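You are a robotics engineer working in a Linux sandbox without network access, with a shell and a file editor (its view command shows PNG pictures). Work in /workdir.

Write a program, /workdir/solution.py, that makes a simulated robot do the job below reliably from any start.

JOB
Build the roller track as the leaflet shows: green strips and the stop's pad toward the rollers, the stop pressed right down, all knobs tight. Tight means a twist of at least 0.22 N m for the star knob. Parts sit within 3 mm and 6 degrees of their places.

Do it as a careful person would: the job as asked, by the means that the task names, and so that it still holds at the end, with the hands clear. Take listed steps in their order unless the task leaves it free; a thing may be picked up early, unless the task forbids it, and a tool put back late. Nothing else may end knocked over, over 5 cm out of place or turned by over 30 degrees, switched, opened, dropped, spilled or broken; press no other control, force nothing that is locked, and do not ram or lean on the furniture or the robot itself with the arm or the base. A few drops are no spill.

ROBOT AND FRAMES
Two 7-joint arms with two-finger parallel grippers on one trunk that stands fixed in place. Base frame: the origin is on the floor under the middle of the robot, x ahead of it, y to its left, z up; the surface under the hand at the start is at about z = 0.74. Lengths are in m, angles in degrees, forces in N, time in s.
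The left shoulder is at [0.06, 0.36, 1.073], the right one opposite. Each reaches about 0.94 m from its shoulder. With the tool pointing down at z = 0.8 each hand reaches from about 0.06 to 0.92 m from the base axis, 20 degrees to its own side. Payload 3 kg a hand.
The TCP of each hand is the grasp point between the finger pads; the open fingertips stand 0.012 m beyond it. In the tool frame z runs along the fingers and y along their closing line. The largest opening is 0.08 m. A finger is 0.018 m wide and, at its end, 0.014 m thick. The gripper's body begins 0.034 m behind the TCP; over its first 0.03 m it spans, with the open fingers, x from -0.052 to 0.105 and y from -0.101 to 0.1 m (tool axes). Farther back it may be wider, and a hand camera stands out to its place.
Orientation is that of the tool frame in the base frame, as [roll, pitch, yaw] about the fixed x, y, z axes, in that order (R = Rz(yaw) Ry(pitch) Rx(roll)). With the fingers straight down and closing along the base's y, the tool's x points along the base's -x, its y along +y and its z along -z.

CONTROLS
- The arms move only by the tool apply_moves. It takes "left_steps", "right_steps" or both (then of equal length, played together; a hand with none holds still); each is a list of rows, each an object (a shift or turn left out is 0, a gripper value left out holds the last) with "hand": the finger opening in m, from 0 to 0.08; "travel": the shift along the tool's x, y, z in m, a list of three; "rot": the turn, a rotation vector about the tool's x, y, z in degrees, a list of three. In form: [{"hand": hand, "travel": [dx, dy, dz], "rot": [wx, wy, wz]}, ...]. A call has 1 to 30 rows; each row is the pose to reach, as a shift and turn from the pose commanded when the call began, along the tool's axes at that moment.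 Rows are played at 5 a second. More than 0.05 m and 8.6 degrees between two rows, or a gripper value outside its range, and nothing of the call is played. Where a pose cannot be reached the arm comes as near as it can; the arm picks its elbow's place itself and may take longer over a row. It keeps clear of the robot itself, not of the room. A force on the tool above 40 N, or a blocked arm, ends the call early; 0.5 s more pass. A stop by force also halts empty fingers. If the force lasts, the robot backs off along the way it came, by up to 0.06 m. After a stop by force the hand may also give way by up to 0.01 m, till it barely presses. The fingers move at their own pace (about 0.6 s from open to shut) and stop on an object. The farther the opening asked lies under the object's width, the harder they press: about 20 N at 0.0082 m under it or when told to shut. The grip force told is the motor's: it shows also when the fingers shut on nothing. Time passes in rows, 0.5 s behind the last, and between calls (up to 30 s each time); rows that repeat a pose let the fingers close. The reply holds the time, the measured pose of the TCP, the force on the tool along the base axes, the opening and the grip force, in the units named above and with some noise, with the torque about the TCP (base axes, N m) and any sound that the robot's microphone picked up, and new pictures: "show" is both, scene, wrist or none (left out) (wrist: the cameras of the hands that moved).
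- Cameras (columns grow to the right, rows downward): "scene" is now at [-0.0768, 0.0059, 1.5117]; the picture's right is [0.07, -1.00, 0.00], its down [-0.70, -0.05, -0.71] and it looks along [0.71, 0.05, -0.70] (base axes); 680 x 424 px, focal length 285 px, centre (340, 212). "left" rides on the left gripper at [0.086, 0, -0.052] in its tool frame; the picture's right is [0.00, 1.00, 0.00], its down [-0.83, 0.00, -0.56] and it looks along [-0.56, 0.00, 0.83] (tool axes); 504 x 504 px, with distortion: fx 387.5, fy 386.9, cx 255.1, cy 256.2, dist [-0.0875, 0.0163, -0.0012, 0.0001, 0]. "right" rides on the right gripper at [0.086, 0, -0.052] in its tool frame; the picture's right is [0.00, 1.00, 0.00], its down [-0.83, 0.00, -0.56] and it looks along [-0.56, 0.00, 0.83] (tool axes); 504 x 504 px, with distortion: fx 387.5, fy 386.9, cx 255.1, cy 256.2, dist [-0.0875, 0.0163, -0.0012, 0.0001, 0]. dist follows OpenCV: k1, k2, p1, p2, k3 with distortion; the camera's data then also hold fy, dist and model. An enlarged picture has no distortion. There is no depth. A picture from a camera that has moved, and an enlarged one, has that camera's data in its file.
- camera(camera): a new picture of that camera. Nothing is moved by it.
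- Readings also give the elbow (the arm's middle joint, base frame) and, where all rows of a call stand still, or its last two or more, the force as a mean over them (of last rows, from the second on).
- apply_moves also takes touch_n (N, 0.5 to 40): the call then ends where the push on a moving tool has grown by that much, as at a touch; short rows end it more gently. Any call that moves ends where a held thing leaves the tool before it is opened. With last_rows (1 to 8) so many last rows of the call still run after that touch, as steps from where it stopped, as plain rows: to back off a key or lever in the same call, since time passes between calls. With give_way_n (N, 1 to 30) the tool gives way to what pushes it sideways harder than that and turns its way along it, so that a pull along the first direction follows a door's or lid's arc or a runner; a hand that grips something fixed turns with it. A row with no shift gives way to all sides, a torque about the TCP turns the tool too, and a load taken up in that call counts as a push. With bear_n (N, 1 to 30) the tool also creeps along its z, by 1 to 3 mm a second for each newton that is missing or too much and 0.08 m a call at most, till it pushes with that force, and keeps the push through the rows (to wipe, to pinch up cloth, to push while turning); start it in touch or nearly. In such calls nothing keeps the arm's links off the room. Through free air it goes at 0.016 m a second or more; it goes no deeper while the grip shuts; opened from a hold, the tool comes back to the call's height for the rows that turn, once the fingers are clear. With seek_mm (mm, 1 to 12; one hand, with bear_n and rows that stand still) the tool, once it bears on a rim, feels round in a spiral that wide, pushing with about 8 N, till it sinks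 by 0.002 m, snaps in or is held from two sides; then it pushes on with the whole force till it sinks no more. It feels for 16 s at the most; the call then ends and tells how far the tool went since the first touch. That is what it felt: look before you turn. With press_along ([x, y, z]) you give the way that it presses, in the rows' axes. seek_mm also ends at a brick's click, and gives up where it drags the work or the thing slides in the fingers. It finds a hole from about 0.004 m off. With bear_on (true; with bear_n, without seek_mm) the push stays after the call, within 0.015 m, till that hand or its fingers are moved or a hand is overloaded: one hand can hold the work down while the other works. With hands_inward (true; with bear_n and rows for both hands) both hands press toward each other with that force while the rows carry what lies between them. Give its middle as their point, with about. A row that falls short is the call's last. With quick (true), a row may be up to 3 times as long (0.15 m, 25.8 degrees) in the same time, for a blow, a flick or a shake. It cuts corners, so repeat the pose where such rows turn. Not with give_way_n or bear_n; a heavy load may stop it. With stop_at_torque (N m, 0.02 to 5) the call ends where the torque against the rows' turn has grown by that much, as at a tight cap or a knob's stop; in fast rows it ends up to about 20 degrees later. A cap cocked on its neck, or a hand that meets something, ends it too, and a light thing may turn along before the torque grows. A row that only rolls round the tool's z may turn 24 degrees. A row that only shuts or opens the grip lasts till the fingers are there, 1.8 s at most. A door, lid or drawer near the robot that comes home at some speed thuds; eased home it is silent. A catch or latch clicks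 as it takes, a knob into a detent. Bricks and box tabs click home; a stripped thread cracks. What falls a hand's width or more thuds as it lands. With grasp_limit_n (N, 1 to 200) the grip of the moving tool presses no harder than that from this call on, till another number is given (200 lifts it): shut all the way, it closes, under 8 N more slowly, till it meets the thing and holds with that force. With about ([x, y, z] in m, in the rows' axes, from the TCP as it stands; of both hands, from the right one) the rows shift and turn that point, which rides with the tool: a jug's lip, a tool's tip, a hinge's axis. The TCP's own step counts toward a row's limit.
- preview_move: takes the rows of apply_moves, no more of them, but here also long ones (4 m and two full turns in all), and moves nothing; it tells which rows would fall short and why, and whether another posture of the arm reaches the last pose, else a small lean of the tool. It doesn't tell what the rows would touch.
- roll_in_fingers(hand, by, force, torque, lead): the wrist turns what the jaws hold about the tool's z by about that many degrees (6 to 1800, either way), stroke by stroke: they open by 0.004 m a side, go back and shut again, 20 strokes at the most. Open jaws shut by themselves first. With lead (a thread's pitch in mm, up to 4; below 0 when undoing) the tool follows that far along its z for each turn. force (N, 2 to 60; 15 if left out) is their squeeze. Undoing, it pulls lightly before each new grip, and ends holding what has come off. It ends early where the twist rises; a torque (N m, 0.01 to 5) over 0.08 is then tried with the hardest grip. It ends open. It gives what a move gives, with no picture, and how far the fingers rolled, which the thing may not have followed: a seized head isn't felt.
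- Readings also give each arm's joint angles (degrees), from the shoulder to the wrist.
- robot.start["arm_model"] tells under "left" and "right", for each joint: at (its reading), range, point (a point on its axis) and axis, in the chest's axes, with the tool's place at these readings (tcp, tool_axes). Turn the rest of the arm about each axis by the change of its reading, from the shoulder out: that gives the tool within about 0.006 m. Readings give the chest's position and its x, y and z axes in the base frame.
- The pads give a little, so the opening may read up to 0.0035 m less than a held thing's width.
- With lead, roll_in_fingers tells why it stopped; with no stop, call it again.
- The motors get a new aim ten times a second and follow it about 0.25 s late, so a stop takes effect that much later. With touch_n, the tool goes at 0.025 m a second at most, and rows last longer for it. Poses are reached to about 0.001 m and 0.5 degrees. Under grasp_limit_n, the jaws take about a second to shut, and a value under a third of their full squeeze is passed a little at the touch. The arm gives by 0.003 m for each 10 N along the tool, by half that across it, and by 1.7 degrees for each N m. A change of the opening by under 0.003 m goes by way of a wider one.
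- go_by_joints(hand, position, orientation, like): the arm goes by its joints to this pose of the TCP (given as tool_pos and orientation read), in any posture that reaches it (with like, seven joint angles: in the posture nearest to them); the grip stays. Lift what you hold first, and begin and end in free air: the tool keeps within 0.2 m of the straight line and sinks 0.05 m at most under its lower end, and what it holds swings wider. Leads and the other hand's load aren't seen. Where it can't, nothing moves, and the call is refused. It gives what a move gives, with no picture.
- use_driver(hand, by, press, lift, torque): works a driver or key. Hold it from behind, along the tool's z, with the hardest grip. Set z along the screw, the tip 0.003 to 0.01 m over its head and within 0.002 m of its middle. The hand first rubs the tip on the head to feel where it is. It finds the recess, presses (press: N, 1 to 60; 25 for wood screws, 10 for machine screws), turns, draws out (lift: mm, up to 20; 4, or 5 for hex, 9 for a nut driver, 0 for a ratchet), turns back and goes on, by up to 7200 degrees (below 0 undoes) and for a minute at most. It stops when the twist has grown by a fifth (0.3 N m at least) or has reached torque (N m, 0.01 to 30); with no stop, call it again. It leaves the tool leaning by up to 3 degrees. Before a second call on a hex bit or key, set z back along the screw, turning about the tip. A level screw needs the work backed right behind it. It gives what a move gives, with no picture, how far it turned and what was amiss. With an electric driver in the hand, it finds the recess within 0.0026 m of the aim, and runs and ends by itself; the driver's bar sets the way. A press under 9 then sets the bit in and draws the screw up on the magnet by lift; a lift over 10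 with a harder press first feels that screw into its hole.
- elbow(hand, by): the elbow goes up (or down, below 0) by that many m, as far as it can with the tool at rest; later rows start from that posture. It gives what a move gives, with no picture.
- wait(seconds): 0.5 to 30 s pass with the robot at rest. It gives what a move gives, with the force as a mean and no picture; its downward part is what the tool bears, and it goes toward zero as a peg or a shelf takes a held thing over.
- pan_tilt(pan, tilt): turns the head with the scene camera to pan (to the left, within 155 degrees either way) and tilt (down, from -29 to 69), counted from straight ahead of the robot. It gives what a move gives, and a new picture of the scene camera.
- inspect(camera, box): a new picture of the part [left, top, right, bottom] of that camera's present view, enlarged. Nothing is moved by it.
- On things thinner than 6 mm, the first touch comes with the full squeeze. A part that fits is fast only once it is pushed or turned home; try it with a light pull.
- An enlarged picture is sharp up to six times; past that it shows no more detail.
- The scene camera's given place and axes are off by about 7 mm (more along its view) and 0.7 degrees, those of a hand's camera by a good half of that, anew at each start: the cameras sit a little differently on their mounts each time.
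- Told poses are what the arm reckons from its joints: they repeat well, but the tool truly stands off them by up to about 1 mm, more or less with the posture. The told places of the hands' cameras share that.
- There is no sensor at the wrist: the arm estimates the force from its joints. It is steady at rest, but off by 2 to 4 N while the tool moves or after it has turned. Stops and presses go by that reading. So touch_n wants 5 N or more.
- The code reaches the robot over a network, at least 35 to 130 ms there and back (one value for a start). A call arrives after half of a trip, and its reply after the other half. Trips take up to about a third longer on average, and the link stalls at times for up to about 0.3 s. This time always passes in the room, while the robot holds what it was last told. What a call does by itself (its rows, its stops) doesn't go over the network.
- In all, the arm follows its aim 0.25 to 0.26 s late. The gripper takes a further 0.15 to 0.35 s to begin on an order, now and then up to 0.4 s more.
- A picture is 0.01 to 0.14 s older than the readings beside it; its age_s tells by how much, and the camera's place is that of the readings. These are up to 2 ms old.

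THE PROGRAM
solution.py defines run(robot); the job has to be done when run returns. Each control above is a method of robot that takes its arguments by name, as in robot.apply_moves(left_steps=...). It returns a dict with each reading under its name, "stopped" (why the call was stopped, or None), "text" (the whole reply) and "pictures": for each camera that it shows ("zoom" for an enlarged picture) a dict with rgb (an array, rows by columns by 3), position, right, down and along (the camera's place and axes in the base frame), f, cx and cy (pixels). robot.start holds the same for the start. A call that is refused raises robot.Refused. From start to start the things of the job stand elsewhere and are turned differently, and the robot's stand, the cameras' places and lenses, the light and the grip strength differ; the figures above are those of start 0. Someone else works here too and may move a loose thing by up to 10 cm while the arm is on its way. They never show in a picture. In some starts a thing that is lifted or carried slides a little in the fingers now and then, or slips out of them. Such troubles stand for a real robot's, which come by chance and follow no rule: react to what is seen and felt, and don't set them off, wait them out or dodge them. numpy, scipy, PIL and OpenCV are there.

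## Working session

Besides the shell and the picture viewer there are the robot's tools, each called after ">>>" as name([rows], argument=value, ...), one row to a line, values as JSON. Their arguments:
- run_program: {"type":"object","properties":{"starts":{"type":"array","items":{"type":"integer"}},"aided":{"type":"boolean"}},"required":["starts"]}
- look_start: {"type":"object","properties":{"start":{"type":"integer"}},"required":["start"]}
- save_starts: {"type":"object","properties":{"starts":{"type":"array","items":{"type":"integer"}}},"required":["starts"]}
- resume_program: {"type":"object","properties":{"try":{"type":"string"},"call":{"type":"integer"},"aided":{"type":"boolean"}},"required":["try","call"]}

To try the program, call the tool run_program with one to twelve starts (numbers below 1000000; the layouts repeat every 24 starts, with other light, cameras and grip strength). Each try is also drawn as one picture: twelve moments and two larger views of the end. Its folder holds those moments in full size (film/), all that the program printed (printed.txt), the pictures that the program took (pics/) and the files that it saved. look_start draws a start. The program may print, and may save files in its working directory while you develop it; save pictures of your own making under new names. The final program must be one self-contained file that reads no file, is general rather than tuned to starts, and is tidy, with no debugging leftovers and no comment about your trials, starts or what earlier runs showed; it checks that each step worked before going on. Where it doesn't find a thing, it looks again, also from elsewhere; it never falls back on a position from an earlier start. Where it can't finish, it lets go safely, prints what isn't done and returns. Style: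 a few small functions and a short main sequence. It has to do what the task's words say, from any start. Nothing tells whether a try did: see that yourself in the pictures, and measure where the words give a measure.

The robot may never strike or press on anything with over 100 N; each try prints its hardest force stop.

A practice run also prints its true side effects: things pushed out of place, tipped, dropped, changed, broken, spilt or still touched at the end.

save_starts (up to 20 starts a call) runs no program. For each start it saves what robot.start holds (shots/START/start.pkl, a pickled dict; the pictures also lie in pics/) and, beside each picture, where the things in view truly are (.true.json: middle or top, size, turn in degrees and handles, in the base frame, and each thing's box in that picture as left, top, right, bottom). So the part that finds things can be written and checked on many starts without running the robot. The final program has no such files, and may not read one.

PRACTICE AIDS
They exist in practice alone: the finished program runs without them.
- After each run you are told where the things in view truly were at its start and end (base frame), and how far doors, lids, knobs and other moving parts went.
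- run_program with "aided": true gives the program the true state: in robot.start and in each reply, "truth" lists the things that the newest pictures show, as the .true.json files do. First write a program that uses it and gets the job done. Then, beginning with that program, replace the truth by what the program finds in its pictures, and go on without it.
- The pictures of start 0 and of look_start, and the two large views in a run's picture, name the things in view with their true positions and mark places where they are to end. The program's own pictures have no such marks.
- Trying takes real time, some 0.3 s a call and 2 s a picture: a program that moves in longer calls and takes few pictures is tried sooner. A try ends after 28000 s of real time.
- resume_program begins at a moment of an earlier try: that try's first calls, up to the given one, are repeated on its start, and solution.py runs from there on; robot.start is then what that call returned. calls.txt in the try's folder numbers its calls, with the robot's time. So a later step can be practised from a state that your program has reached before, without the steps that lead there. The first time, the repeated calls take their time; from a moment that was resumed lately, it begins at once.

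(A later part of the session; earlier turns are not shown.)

```bash
cd /workdir && ls src dev && wc -l src/* && cat src/a_*.py src/b_*.py
```

```text
dev:
L.py
base.py
base2.py
build.sh
cal0.py
core0.py
data.py
ed.py
fit0.py
framedims.py
frames24.py
h0.py
h1.py
kn
lb
lbQ
leaf.py
lg
m1.py
m10.py
m11.py
m2.py
m3.py
m4.py
m5.py
m6.py
m7.py
m8.py
m9.py
mock.py
partdims.py
pm
resume.sh
t1.py
t2.py
t20.py
t21.py
t22.py
t23.py
t24.py
t25.py
t26.py
t27.py
t28.py
t29.py
t30.py
t31.py
t32.py
util.py

src:
a_geom.py
b_shapes.py
c_vision.py
d_hand.py
e_skills.py
f_steps.py
z_debug.py
   80 src/a_geom.py
  129 src/b_shapes.py
  162 src/c_vision.py
  104 src/d_hand.py
  157 src/e_skills.py
  222 src/f_steps.py
   99 src/z_debug.py
  953 total
"""Build the roller track: six rollers, the end stop, two guide rails and four star knobs.

Parts are found by fitting models of their edges to the pictures of the hand cameras.
Poses are 4 x 4 matrices in the axes of the track's frame: the origin on the table between the four studs,
x away from the robot, y to its left. Lengths are in mm, angles in degrees.
"""
from collections import namedtuple
from contextlib import suppress

import cv2
import numpy as np
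from numpy.linalg import inv, norm
from scipy.spatial import ConvexHull
from scipy.spatial.transform import Rotation


class Trouble(Exception):
    """A step did not work."""


def check(condition, complaint):
    if not condition:
        raise Trouble(complaint)


# ---------------------------------------------------------------- poses

def pose(shift=(0, 0, 0), turn=(0, 0, 0)):
    """Pose from a position and a rotation vector."""
    T = np.eye(4)
    T[:3, :3], T[:3, 3] = Rotation.from_rotvec(turn, degrees=True).as_matrix(), shift
    return T


def at(x=0, y=0, z=0, yaw=0):
    return pose((x, y, z), (0, 0, yaw))


def spot(T):
    return T[:3, 3].copy()


def turn_of(T):
    return Rotation.from_matrix(T[:3, :3]).as_rotvec(degrees=True)


def yaw_of(T):
    return np.degrees(np.arctan2(T[1, 0], T[0, 0]))


def lean_of(T):
    return np.degrees(np.arcsin(T[2, 0]))


def turned(T, yaw):
    """T turned about the vertical through its origin."""
    return at(*spot(T), yaw) @ at(*-spot(T)) @ T


def between(T, other, share):
    return pose(spot(T) + share * spot(other - T), share * turn_of(other @ inv(T))) @ pose(turn=turn_of(T))


def wrap(angle, period=360):
    return (angle + period / 2) % period - period / 2


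def apply(T, points):
    return np.asarray(points) @ T[:3, :3].T + T[:3, 3]


def unit(v):
    return v / np.maximum(norm(v, axis=-1, keepdims=True), 1e-12)


def grip(point=(0, 0, 0), yaw=0, lean=0):
    """Tool pose: the camera on the side that yaw names, the fingers leaning out that way."""
    return at(*point, yaw) @ pose(turn=(0, -lean, 0)) @ pose(turn=(180, 0, 0))


# ---------------------------------------------------------------- models of the parts

def circle(radius, x=0, y=0, corners=24):
    angle = np.linspace(0, 2 * np.pi, corners, endpoint=False)
    return np.c_[x + radius * np.cos(angle), y + radius * np.sin(angle)]


def oblong(x0, x1, y0, y1):
    return [(x0, y0), (x1, y0), (x1, y1), (x0, y1)]


def bevelled(x, y, bevel):
    half = np.array([(x, y - bevel), (x - bevel, y), (bevel - x, y), (-x, y - bevel)])
    return np.r_[half, -half]


def solid(*levels, axis=2):
    """Corners of a solid whose outlines, given with their heights, are stacked along an axis."""
    return np.array([np.roll(np.c_[outline, np.full(len(outline), height)], axis + 1, axis=1)
                     for outline, height in levels], float)


def prism(outline, low, high, axis=2):
    return solid((outline, low), (outline, high), axis=axis)


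class Shape:
    """A few solids, with points every step along their edges, and the rims of holes in the first one's top."""

    def __init__(self, step, *solids, holes=()):
        self.hulls = [np.unique(ConvexHull(s.reshape(-1, 3)).equations.round(5), axis=0) for s in solids]
        edges = [((x + radius * c, radius * s, z), (-s, c, 0), (0, 0, 1), (0, 0, -1), 0)
                 for x, z, radius in holes for c, s in circle(1, corners=16)]
        for number, s in enumerate(solids):
            beside = np.roll(s, -1, 1)
            walls = unit(np.cross(beside[1:] - s[:-1], s[1:] - beside[:-1]))
            lid = np.broadcast_to(unit(np.cross(s[0], beside[0]).sum(0)), s[:1].shape)
            faces = np.concatenate([-lid, walls, lid])
            for group in (s, beside, faces[:-1], faces[1:]), (s[:-1], s[1:], walls, np.roll(walls, 1, 1)):
                for a, b, face, other in np.stack(group, 2).reshape(-1, 4, 3):
                    for point in np.linspace(a, b, int(norm(b - a) / step) + 3)[1:-1]:
                        edges.append((point, unit(b - a), face, other, number))
        points, _, face, other, _ = edges = [np.array(column) for column in zip(*edges)]
        seam = sum(self.depth(points + a * face + b * other) > 0 for a in (-0.2, 0.2) for b in (-0.2, 0.2)) == 2
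        self.points, *self.directions, self.owner = [column[~seam] for column in edges]
        self.middle = (points.min(0) + points.max(0)) / 2

    def add(self, shape, T):
        """Take in another shape that stands at T."""
        self.points = np.r_[self.points, apply(T, shape.points)]
        self.directions = [np.r_[own, new @ T[:3, :3].T] for own, new in zip(self.directions, shape.directions)]
        self.owner = np.r_[self.owner, shape.owner + len(self.hulls)]
        self.hulls += [hull @ inv(T) for hull in shape.hulls]

    def depth(self, points):
        """How deep points lie inside; below 0 for those outside."""
        return -np.min([(points @ hull[:, :3].T + hull[:, 3]).max(1) for hull in self.hulls], 0)

    def hides(self, eye, points, owner=-1):
        """Which points lie behind one of the solids, their own apart."""
        hidden = np.zeros(len(points), bool)
        for number, hull in enumerate(self.hulls):
            out, rate = points @ hull[:, :3].T + hull[:, 3] + 0.2, (eye - points) @ hull[:, :3].T + 1e-9
            enters, leaves = np.where(rate < 0, -out / rate, 0).max(1), np.where(rate > 0, -out / rate, 1).min(1)
            hidden |= (enters.clip(0) < leaves) & (owner != number)
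        return hidden

    def edges(self, eye):
        """Points and directions of the outline and the sharp edges that show from eye."""
        sight, (along, face, other) = unit(eye - self.points), self.directions
        front, also = (face * sight).sum(1) > 0, (other * sight).sum(1) > 0
        sharp = (face * other).sum(1) < 0.85
        shown = np.flatnonzero(((front != also) | front & sharp) & (abs((sight * along).sum(1)) < 0.95))
        shown = shown[~self.hides(eye, self.points[shown], self.owner[shown])]
        return self.points[shown], along[shown]

    def bottom(self, T):
        return apply(T, self.points)[:, 2].min()

    def rests(self, levels, *turns):
        """Poses in which the shape may lie on these levels with its middle over the origin: upright first, then turned."""
        centred = [pose(turn=turn) @ pose(-self.middle) for turn in ((0, 0, 0), *turns)]
        return [at(z=level - self.bottom(T)) @ T for level in levels for T in centred]


def frame_shape():
    solids = [prism(oblong(-66, 66, -205.5, -176), 10, 36)] + [prism(oblong(-108, 108, y, y + 36), 0, 8) for y in (-201, 126)]
    for x in -90, 66:
        solids.append(prism(oblong(x, x + 24, -205.5, 168), 8, 36))
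        for y in range(-168, 169, 56):
            tooth = np.array([(-23.4, 36), (23.4, 36), (23.4, 46.4), (21.2, 50), (-21.2, 50), (-23.4, 46.4)]) + (y, 0)
            tooth[:, 0] = np.where(tooth[:, 0] < -168, -205.5, np.minimum(tooth[:, 0], 168))
            solids.append(prism(tooth, x, x + 24, axis=0))
    for x, y, top in [(x, y, 80) for x in (-79, 79) for y in (-112, 112)] + [(-35, -190, 52), (35, -190, 52)]:
        solids.append(solid(*[(circle(radius, x, y, 12), z) for radius, z in ((3.8, 36), (3.8, top - 2), (3, top))]))
    return Shape(6, *solids)


def star(radius):
    return circle(radius + 1.4 * np.cos(np.arange(72) * np.pi / 6), corners=72)


TRACK = frame_shape()
FINGER = Shape(99, solid((oblong(-13, 13, -1, 32), -40), (oblong(-10.5, 10.5, -1.5, 17), 13)))
GRIPPER = Shape(12, solid((oblong(-32, 32, -104, 104), -70), (oblong(-22, 22, -103, 103), -36)),
                prism(oblong(-52, 105, -30, 30), -70, -39), prism(oblong(-10, 10, -40, 40), -36, 12))
ROLLER = Shape(4, prism(circle(15, corners=36), -59.8, 59.8, 0), prism(circle(12.9), -64.2, 64.2, 0),
               prism(circle(3.9, corners=16), -77.8, 77.8, 0))
STOP = Shape(3, prism(bevelled(55, 12.1, 2), 0, 52), prism(oblong(-44.3, 44.3, 12, 19.6), 27.6, 48.7),
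             holes=[(-35, 51, 4.1), (35, 51, 4.1)])
RAIL = Shape(4, prism(bevelled(156, 11, 2), 0, 20), prism([(155, 11), (146.3, 16.7), (-146.3, 16.7), (-155, 11)], 5, 19.4),
             holes=[(-112, 18.8, 4.4), (112, 18.8, 4.4)])
KNOB = Shape(99, solid((star(13.9), 8), (star(15.65), 9.7), (star(15.65), 19.7), (star(13.9), 22)), prism(circle(9), 0, 8),
             holes=[(0, 21.9, 5.3)])


def row(half, y, z):
    return np.linspace((-half, y, z), (half, y, z), 15)


# sight: from how far the camera sees all of it; rests: how it may lie, as laid out first; marks: coloured points of its solids
Part = namedtuple("Part", "name shape sight rests yaws marks")
STEEL_ROLLER = Part("steel roller", ROLLER, 230, ROLLER.rests((3, 10, 25, 39)), range(-88, 90, 4), {"grey": row(50, 0, 0)})
BRAKE_ROLLER = STEEL_ROLLER._replace(name="red roller", marks={"red": row(50, 0, 0)})
END_STOP = Part("stop", STOP, 200, STOP.rests((0, 52), (90, 0, 0), (-75, 0, 0), (180, 0, 0), (0, 90, 0), (0, -90, 0)),
                range(-180, 180, 5), {"yellow": row(25, 0, 45)})
GUIDE_RAIL = Part("rail", RAIL, 330, RAIL.rests((0, 55), (-48, 0, 0), (-90, 0, 0), (90, 0, 0)),
                  range(-180, 180, 2), {"grey": row(100, 0, 17), "green": row(140, 14.5, 17)})
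STAR_KNOB = Part("knob", KNOB, 170, KNOB.rests((0,), (180, 0, 0), (90, 0, 0), (55, 0, 0)), range(-180, 180, 15), {})
```

```bash
cd /workdir && cat src/c_*.py src/d_*.py
```

```text
# ---------------------------------------------------------------- vision

LYING = (4, 4, 2, 0.3, 0.3, 4)  # how far a part may be off, along and about the frame's axes
FALLEN = (4, 4, 5, 4, 4, 4)
GRIPPED = (3, 1.5, 3, 1, 4, 1)  # the same, in the tool's axes


def sample(image, pixels):
    pixels = pixels.astype(np.float32)
    return cv2.remap(image, pixels[..., 0], pixels[..., 1], cv2.INTER_LINEAR, borderMode=cv2.BORDER_REPLICATE)


class View:
    """A picture without distortion, its camera's pose, and the (shape, pose) pairs that cover parts of it."""

    def __init__(self, picture, frame, mount, cover):
        self.lens = np.array([[picture["f"], 0, picture["cx"]], [0, picture.get("fy", picture["f"]), picture["cy"]], [0, 0, 1]])
        axes = np.c_[picture["right"], picture["down"], picture["along"]]
        self.pose = inv(frame) @ pose(1000 * np.array(picture["position"]), turn_of(axes)) @ mount
        image = cv2.undistort(np.float32(picture["rgb"]), self.lens, np.float64(picture.get("dist", np.zeros(5))))
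        self.image, self.cover = cv2.GaussianBlur(image, (0, 0), 0.6), cover

    def project(self, points):
        rays = apply(inv(self.pose), points) @ self.lens.T
        return rays[..., :2] / np.maximum(rays[..., 2:], 1)

    def shows(self, points):
        pixels = self.project(points)
        shown = ((pixels > 5) & (pixels < np.array(self.image.shape[1::-1]) - 6)).all(1)
        for shape, T in self.cover:
            shown &= ~shape.hides(spot(inv(T) @ self.pose), apply(inv(T), points))
        return shown

    def colours(self, points):
        cast = np.median(self.image[::8, ::8], (0, 1)) + 10
        red, green, blue = ((sample(self.image, self.project(points)[None])[0] + 10) / cast).T
        tests = {"green": green > 1.2 * red, "red": red > 1.6 * green, "yellow": green > 1.27 * blue}
        return np.select(list(tests.values()), list(tests), "grey")

    def outline(self, shape, T):
        """The edge points of a shape at T that face the camera, with their normals in the picture."""
        points, along = shape.edges(spot(inv(T) @ self.pose))
        tangent = unit(self.project(apply(T, points + along)) - self.project(apply(T, points)))
        return points, tangent[:, ::-1] * (1, -1)

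    def match(self, shape, T, reach):
        """Pair edge points with picture edges up to reach pixels off; also tell how well they agree, 0 to 1."""
        points, normals = self.outline(shape, T)
        shown = self.shows(apply(T, points))
        points, normals = points[shown], normals[shown]
        if len(points) < 12:
            return points[:0], normals[:0], normals[:0], 0
        pixels, steps = self.project(apply(T, points)), np.arange(-reach - 1, reach + 1.1, 0.5)
        line = pixels[:, None] + normals[:, None] * steps[:, None]
        profiles = np.array([sample(self.image, line + side * normals[:, None, ::-1] * (1, -1)) for side in (-1, 0, 1)])
        slope = norm((profiles[:, :, 2:] - profiles[:, :, :-2]).mean(0), axis=-1)
        askew = norm(profiles[2] - profiles[0], axis=-1)[:, 2:-2] / 2
        before, here, after = slope[:, :-2], slope[:, 1:-1], slope[:, 2:]
        peaks = here * ((here > before) & (here >= after) & (here > 8)) * np.exp(-(steps[2:-2] / reach) ** 2)
        rows = np.flatnonzero(peaks.any(1))
        best = rows, peaks[rows].argmax(1)
        off = steps[best[1] + 2] + (before - after)[best] / (before - 2 * here + after)[best] / 4
        agree = np.isin(np.arange(len(points)), rows[(abs(off) < 1.3) & (askew[best] < 0.35 * here[best])])
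        return points[rows], pixels[rows] + normals[rows] * off[:, None], normals[rows], agreement(normals, agree)


def agreement(normals, agree):
    """The share of edges that agree; the direction in which it is least counts most."""
    some, every = (normals.T * agree) @ normals + 2 * agree.mean() * np.eye(2), normals.T @ normals + 2 * np.eye(2)
    shares = np.linalg.eigvals(inv(every) @ some).real
    return np.cbrt(shares.prod() * shares.min())


def adjust(model, spread, reach):
    """Find the small numbers x for which model(x), a list of (view, shape, pose), fits the pictures."""
    spread = np.array(spread, float)
    x = np.zeros(len(spread))
    for reach in np.geomspace(reach, 2, 7):
        matches = [view.match(shape, T, reach) for view, shape, T in model(x * spread)]

        def misses(x):
            return np.concatenate([((view.project(apply(T, points)) - pixels) * normals).sum(1)
                                   for (view, _, T), (points, pixels, normals, _) in zip(model(x * spread), matches)])

        miss, step = misses(x), 0 * x
        slopes = np.array([(misses(x + d) - miss) / 0.01 for d in 0.01 * np.eye(len(x))])
        for _ in range(8):
            weighted = 0.2 * slopes / (1 + ((miss + step @ slopes) * 4 / reach) ** 2)
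            step = -np.linalg.solve(weighted @ slopes.T + np.eye(len(x)), weighted @ miss + x)
        x = x + step
    return x * spread, np.mean([match[3] for match in matches])


def fit(views, shape, T, spread, reach=8, axes=None):
    """Refine a pose that may be off by spread along and about some axes, else those of the frame."""
    axes = at(*spot(T)) if axes is None else axes

    def moved(x):
        return axes @ pose(x[:3], x[3:]) @ inv(axes) @ T

    x, quality = adjust(lambda x: [(view, shape, moved(x)) for view in views], spread, reach)
    return moved(x), quality


def edge_maps(view, width):
    """For eight directions, how clear an edge lies within width pixels of each pixel."""
    dx, dy = [cv2.Sobel(view.image, -1, *order) / 8 for order in ((1, 0), (0, 1))]
    strength, maps = norm(np.hypot(dx, dy), axis=2) + 1e-3, []
    for angle in np.arange(8) * np.pi / 8:
        across = norm(dx * np.cos(angle) + dy * np.sin(angle), axis=2)
        clear = np.float32((across / strength) ** 8 * across ** 2 / (across ** 2 + 12 ** 2))
        maps.append(cv2.blur(cv2.dilate(clear, np.ones((width, width))), (3, 3)))
    return np.pad(maps, ((0, 0), (1, 1), (1, 1)), constant_values=0.2)


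def search(view, shape, T, span, yaws, step, count):
    """The count most likely poses of a shape that is shifted from T by up to span and turned by one of yaws."""
    line = np.arange(-span, span + 1, step)
    shifts = np.stack(np.meshgrid(line, line, 0), -1).reshape(-1, 3)
    maps = edge_maps(view, int(step * view.lens[0, 0] / norm(spot(T) - spot(view.pose)) / 2) * 2 + 1)
    camera, found = view.lens @ inv(view.pose)[:3], []
    for yaw in yaws:
        points, normals = view.outline(shape, turned(T, yaw))
        some = np.linspace(0, len(points) - 1, 120).astype(int)
        direction = np.round(np.arctan2(*normals[some].T[::-1]) * 8 / np.pi).astype(int) % 8
        rays = np.float32(apply(camera @ turned(T, yaw), points[some]).T)
        u, v, depth = np.float32(camera[:, :3] @ shifts.T)[..., None] + rays[:, None]
        rows, columns = [(c / depth + 1.5).astype(int).clip(0, size - 1) for c, size in zip((v, u), maps.shape[1:])]
        rarity = np.float32(np.bincount(direction)[direction] ** -0.4)
        score = (maps[direction, rows, columns] @ rarity / rarity.sum()).reshape(len(line), -1)
        for peak in np.flatnonzero((score == cv2.dilate(score, np.ones((5, 5)))) & (score > 0.25)):
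            found.append((score.flat[peak], yaw, shifts[peak]))
    best = []
    for _, yaw, shift in sorted(found, key=lambda f: -f[0])[:40 * count]:
        if all(norm(shift - other) > 2 * step or abs(wrap(yaw - turn)) > 90 for turn, other in best):
            best.append((yaw, shift))
    return [pose(shift) @ turned(T, yaw) for yaw, shift in best[:count]]


def plausible(view, part, T):
    """Whether a loose part at T has its colours, stays out of the track, and is borne by the track or the table."""
    points = apply(T, part.shape.points)
    coloured = all(np.mean((view.colours(apply(T, marks)) == colour) | part.shape.hides(spot(inv(T) @ view.pose), marks, owner)) > 0.6
                   for owner, (colour, marks) in enumerate(part.marks.items()))
    sunk = TRACK.depth(0.7 * points + 0.3 * points.mean(0)) > 2
    return coloured and sunk.mean() < 0.05 and (points[:, 2].min() < 22 or off_frame(points).min() < 0)


def recognise(view, part, point, span, count, rests):
    """Where the picture shows a loose part within span of a point: (pose, quality), the best first."""
    eye, fits, found = spot(view.pose), [], []
    for rest in rests:
        spread, doubt = (LYING, 0) if rest is part.rests[0] else (FALLEN, 0.06)
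        x, y, _ = eye + (point - eye) * (apply(rest, part.shape.middle) - eye)[2] / (point - eye)[2]
        for T in search(view, part.shape, at(x, y) @ rest, span, part.yaws, min(part.sight / 65, span / 12), count):
            T, quality = fit([view], part.shape, T, spread, 6)
            fits.append((T, quality - doubt))
    for T, quality in sorted(fits, key=lambda fitted: -fitted[1]):
        middles = view.project([apply(other, part.shape.middle) for other, _ in found + [(T, quality)]])
        if (norm(middles[:-1] - middles[-1], axis=1) > 20).all() and plausible(view, part, T):
            found.append((T, quality))
    return found


# ---------------------------------------------------------------- motion

def play(plan, step=45, turn=8, hold=0, width=None, **options):
    """Move the hands of plan, {hand: poses}, together along straight lines; tell if a touch or twist ended it."""
    paths = {hand: [hand.pose] for hand in plan}
    for goals in zip(*plan.values()):
        legs = [inv(path[-1]) @ goal for path, goal in zip(paths.values(), goals)]
        count = int(max(max(norm(spot(leg)) / step, norm(turn_of(leg)) / turn) for leg in legs)) + 1
        for path, goal in zip(paths.values(), goals):
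            path += [between(path[-1], goal, (n + 1) / count) for n in range(count)]
    jaws = {} if width is None else {"hand": width / 1000}
    for first in range(0, len(path) - 1 + hold, 30):
        for hand, path in paths.items():
            start, *rows = (path + path[-1:] * hold)[first:first + 31]
            options[hand.side + "_steps"] = [dict(jaws, travel=(spot(T) / 1000).tolist(), rot=turn_of(T).tolist())
                                             for T in inv(start) @ rows]
        reply = hand.robot.apply_moves(**options)
        for hand in plan:
            hand.note(reply)
        if reply["stopped"]:
            check("asked" in reply["stopped"], reply["stopped"])
            return True
    if any("out of reach" in key for key in reply):
        check(all(norm(spot(hand.pose - paths[hand][-1])) < 8 for hand in plan), "a pose is out of reach")
    return False


def off_frame(points):
    """How far points lie beside the frame, seen from above."""
    return (abs(points[..., :2] - (0, -19)) - (95, 187)).max(-1)


class Hand:
    """An arm with its gripper and camera."""

    def __init__(self, robot, side):
        self.robot, self.side, self.sign = robot, side, 1 if side == "left" else -1
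        self.frame = at(800, 0, 740)  # the frame's pose as this arm reckons it; till it is found, the table ahead
        self.mount = at()  # how the camera stands off its told place
        self.part = self.held = self.source = None  # the held part, its pose in the hand, and where it lay
        self.note(robot.wait(seconds=0.5))

    def note(self, reply):
        position, angles, width = [reply[f"{self.side}_{name}"] for name in ("tool_pos", "orientation", "width")]
        turn = Rotation.from_euler("xyz", angles, degrees=True).as_rotvec(degrees=True)
        self.pose, self.width = inv(self.frame) @ pose(1000 * np.array(position), turn), 1000 * width

    def move(self, *goals, **options):
        return play({self: goals or [self.pose]}, **options)

    def shift(self, x=0, y=0, z=0, **options):
        return self.move(at(x, y, z) @ self.pose, **options)

    def jaws(self, width):
        self.move(width=width, hold=1)

    def twist(self, T):
        """How far the wrist is wound from the middle of its range at a pose."""
        return wrap(self.sign * yaw_of(T) - 115)

    def reaches(self, T):
        """Whether the wrist, 225 mm behind the fingers and 23 degrees aside, is within the arm's length."""
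        ray = spot(self.frame @ T) - (60, 360 * self.sign, 1073)
        angle = np.arccos(unit(ray) @ T[:3, 2]) - np.radians(23)
        return ray @ ray + 225 ** 2 - 450 * norm(ray) * np.cos(angle) < 713 ** 2

    def free(self, T):
        """T, drawn into reach and raised till hand and load just clear the loose parts and the frame."""
        while not self.reaches(T):
            T = pose(3 * unit((-760, 360 * self.sign, 100) - spot(T))) @ T
        points = apply(T, np.r_[GRIPPER.points, apply(self.held, self.part.shape.points)] if self.part else GRIPPER.points)
        return at(z=max(0, *np.interp(off_frame(points), (25, 80), (102, 45)) - points[:, 2])) @ T

    def travel(self, goal, **options):
        """Go up, across and down to a pose, turning the way that the wrist allows."""
        yaw = self.sign * (self.twist(goal) - self.twist(self.pose))
        shares = np.linspace(0, 1, int(max(norm(spot(goal - self.pose)) / 24, abs(yaw) / 7)) + 2)
        way = [self.free(turned(between(self.pose, turned(goal, -yaw), share), share * yaw)) for share in shares]
        self.move(*way, goal, step=30, hold=1, **options)

    def swing(self, goal):
        """Go by the joints to a pose high above the table, with the elbow up and the wrist straight."""
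        if spot(self.pose)[2] < 190 or self.width < 75:
            self.shift(z=max(200 - spot(self.pose)[2], 0), width=80)
        T = self.frame @ self.free(goal)
        self.note(self.robot.go_by_joints(
            hand=self.side, position=(spot(T) / 1000).tolist(), like=[10, 40, 5, 100, 0, 30, self.twist(goal) - 50],
            orientation=Rotation.from_matrix(T[:3, :3]).as_euler("xyz", degrees=True).tolist()))

    def rest(self):
        aside = grip((-200, 400 * self.sign, 260), 90 * self.sign)
        if norm(spot(aside - self.pose)) > 20:
            self.swing(aside)

    def look(self):
        fingers = [(FINGER, self.pose @ at(yaw=yaw) @ at(y=self.width / 2)) for yaw in (0, 180)]
        return View(self.robot.camera(camera=self.side)["pictures"][self.side], self.frame, self.mount, fingers)


def aim(point, distance, yaw, lean):
    """Tool pose from which the hand's camera looks at a point."""
    return grip(point, yaw, lean) @ at(0.56 * distance - 86, 0, 52 - 0.83 * distance)
```

```bash
cd /workdir && cat src/e_*.py
```

```text
# ---------------------------------------------------------------- finding, taking and setting down

built = []  # the (shape, pose) pairs of the parts that are in place
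left_at = {}  # by name, the pose at which a loose part was last let go
barred = []  # the tool poses on the way to which the fingers met something


def find_frame(hand):
    """Find the frame and, from four views of it, how the hand's camera sits."""
    views = []
    for x, y, distance, yaw, lean in (0, 20, 300, 165, 0), (0, 50, 260, 90, 0), (10, 60, 260, 20, 20), (50, 80, 220, -20, 45):
        hand.move(aim((x, y * hand.sign, 45), distance, yaw * hand.sign, lean), hold=1)
        views.append(hand.look())
    for view in views:
        guess, _ = max((fit([view], TRACK, T, (8, 8, 6, 1, 1, 2)) for T in search(view, TRACK, at(), 120, range(-10, 11, 2), 4, 4)),
                       key=lambda found: found[1])
        x, quality = adjust(lambda x: [(v, TRACK, v.pose @ inv(v.pose @ pose(x[6:9], x[9:])) @ guess @ pose(x[:3], x[3:6])) for v in views],
                            (8, 8, 6, 1, 1, 2, 5, 5, 5, 1, 1, 1), 16)
        if quality > 0.38:
            T = guess @ pose(x[:3], x[3:6])
            hand.frame, hand.pose, hand.mount = hand.frame @ T, inv(T) @ hand.pose, pose(x[6:9], x[9:])
            return
    raise Trouble("the frame isn't found")


def sightings(hand, part):
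    """Places where the part seems to lie: where it was last let go, then as seen from several sides."""
    surveys = [(x, y * hand.sign, yaw) for x, y, yaw in ((-90, 340, 90), (-160, 260, 160), (-160, 40, 150), (-90, 480, 90))]
    if part.name in left_at:
        surveys.insert(0, (*spot(left_at[part.name])[:2], 90))
        yield left_at.pop(part.name)
    for x, y, yaw in surveys:
        hand.swing(aim((x, y, 0), 420, yaw * hand.sign, 25))
        view = hand.look()
        for rest in part.rests:
            found = recognise(view, part, [at(x, y) @ rest], 290, 12)
            for T, quality in sorted(found, key=lambda found: (found[1] < 0.52, spot(found[0])[0])):
                borne = (off_frame(spot(T)) < 0) == (spot(T)[2] > 35)
                if quality > 0.32 and borne and all(norm(spot(T - other)) > 35 for shape, other in built if shape is part.shape):
                    yield T


def cramped(G):
    """Whether the gripper would meet the frame or a part on it, or has met something at this pose before."""
    return (any(GRIPPER.holds(apply(inv(G) @ T, shape.points)).any() for shape, T in built + [(TRACK, at())])
            or any(norm(spot(G - other)) < 6 and norm(turn_of(inv(G) @ other)) < 12 for other in barred))


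def choose(hand, grips):
    """The first of the grips that the hand reaches, if possible one with room around it."""
    return min((G for G in grips if hand.reaches(G) and abs(hand.twist(G)) < 157), key=cramped, default=None)


def find(hand, part, grips):
    """The pose of a loose part, seen from near, and one of grips(pose) to take it with."""
    for T in sightings(hand, part):
        G = choose(hand, grips(T))
        if G is not None:
            lean = max(lean_of(G), part.sight / 8 - 16)
            hand.travel(hand.free(aim(spot(G), part.sight, yaw_of(G), lean)), width=80)
            for T, quality in recognise(hand.look(), part, [T], 16, 6)[:1]:
                G = choose(hand, grips(T))
                if quality > 0.42 and G is not None:
                    return T, G
    raise Trouble(f"no loose {part.name} is found within reach")


def take(hand, part, grips):
    """Find a part and grip it, unless it has been moved meanwhile."""
    T, G = find(hand, part, grips)
    hand.travel(at(z=45) @ G, width=part.width + 16)
    if lower([hand], spot(hand.pose - G)[2], 8) > 3.5:
        barred.append(G)
        raise Trouble(f"the fingers don't get round the {part.name}")
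    seen = refit([hand.look()], part, T, (2, 2, 1, 0.3, 0.3, 1), T)
    check(apart(part, seen, T) < 5, f"the {part.name} has moved")
    hand.jaws(0)
    check(abs(hand.width - part.width) < 3, f"the fingers don't hold the {part.name}")
    hand.part, hand.held, hand.source = part, inv(hand.pose) @ seen, seen


def apart(part, T, other):
    """The farthest that a point of the part lies apart at two poses; height, which is seen less well, counts less."""
    return norm((apply(T, part.shape.points) - apply(other, part.shape.points)) * (1, 1, 0.4), axis=1).max()


def refit(views, part, T, spread, axes):
    """Fit a part near T; as long as no fit is good, begin anew from poses ever farther off."""
    fits = []
    for x in np.random.default_rng(0).normal(size=(40, 6)) * np.outer(np.linspace(0, 2, 40), spread):
        fits += [fit(views, part.shape, axes @ pose(x[:3], x[3:]) @ inv(axes) @ T, spread, reach, axes) for reach in (7, 24)]
        best, quality = max(fits, key=lambda found: found[1] - 0.003 * apart(part, found[0], T))
        if quality > 0.55 - 0.004 * len(fits):
            break
    check(quality > 0.26, f"the {part.name} isn't seen where it should be")
    return best


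def lower(hands, depth, step=2, push=10):
    """Lower the hands by depth, or till they meet something twice in the same place; tell what is left of it."""
    goal = spot(hands[0].pose)[2] - depth
    for _ in range(4):
        touched = play({hand: [at(z=-depth) @ hand.pose] for hand in hands}, step, touch_n=push)
        before, depth = depth, spot(hands[0].pose)[2] - goal
        if not touched or depth < 2.5 or before - depth < 1:
            break
    return depth


def measure(hands, part, T, spread, axes=None):
    """The pose of a part near T, measured against the frame around it."""
    views = [hand.look() for hand in hands]
    for view in views:
        fingers, view.cover = view.cover, view.cover + built + [(part.shape, T)]
        off, quality = fit([view], TRACK, at(), (1.5, 1.5, 1.5, 0.1, 0.1, 0.1))
        view.cover = fingers
        if quality > 0.42:
            view.pose = inv(off) @ view.pose
    return refit(views, part, T, spread, at(*spot(T)) if axes is None else axes)


def set_down(hand, part, seat, gap, helpers=(), tolerance=1.2, push=10):
    """Carry the held part to gap above a seat, line it up by sight and lower it."""
    def off(goal):
        check(abs(hand.width - part.width) < 4, f"the {part.name} has slipped out")
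        T = measure([hand, *helpers], part, hand.pose @ hand.held, GRIPPED, hand.pose)
        hand.held = inv(hand.pose) @ T
        return apart(part, T, goal)

    above = at(z=gap) @ seat
    hand.travel(at(z=20) @ above @ inv(hand.held))
    for _ in range(3):
        for _ in range(6):
            if off(above) < tolerance:
                break
            hand.move(above @ inv(hand.held), step=8, hold=1)
        lower([hand], gap + 1.5, push=push)
        if off(seat) < 2 + tolerance:
            left_at[part.name] = hand.pose @ hand.held
            return
        hand.shift(z=spot(above)[2] - spot(hand.pose @ hand.held)[2], step=4)
    raise Trouble(f"the {part.name} doesn't go into its place")


def let_go(hand):
    hand.part = None
    hand.jaws(min(hand.width + 10, 80))
    hand.shift(z=60, step=20, hold=1)


def confirm(hands, part, seat, tolerance=2.5):
    """Check that a part sits in its place, and count it as built."""
    T = left_at[part.name] = measure(hands, part, seat, (1.5, 1.5, 1.5, 1, 1, 1))
    check(norm(spot(T) - spot(seat)) < tolerance and apart(part, T, seat) < 4, f"the {part.name} doesn't sit right")
    built.append((part.shape, left_at.pop(part.name)))
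```

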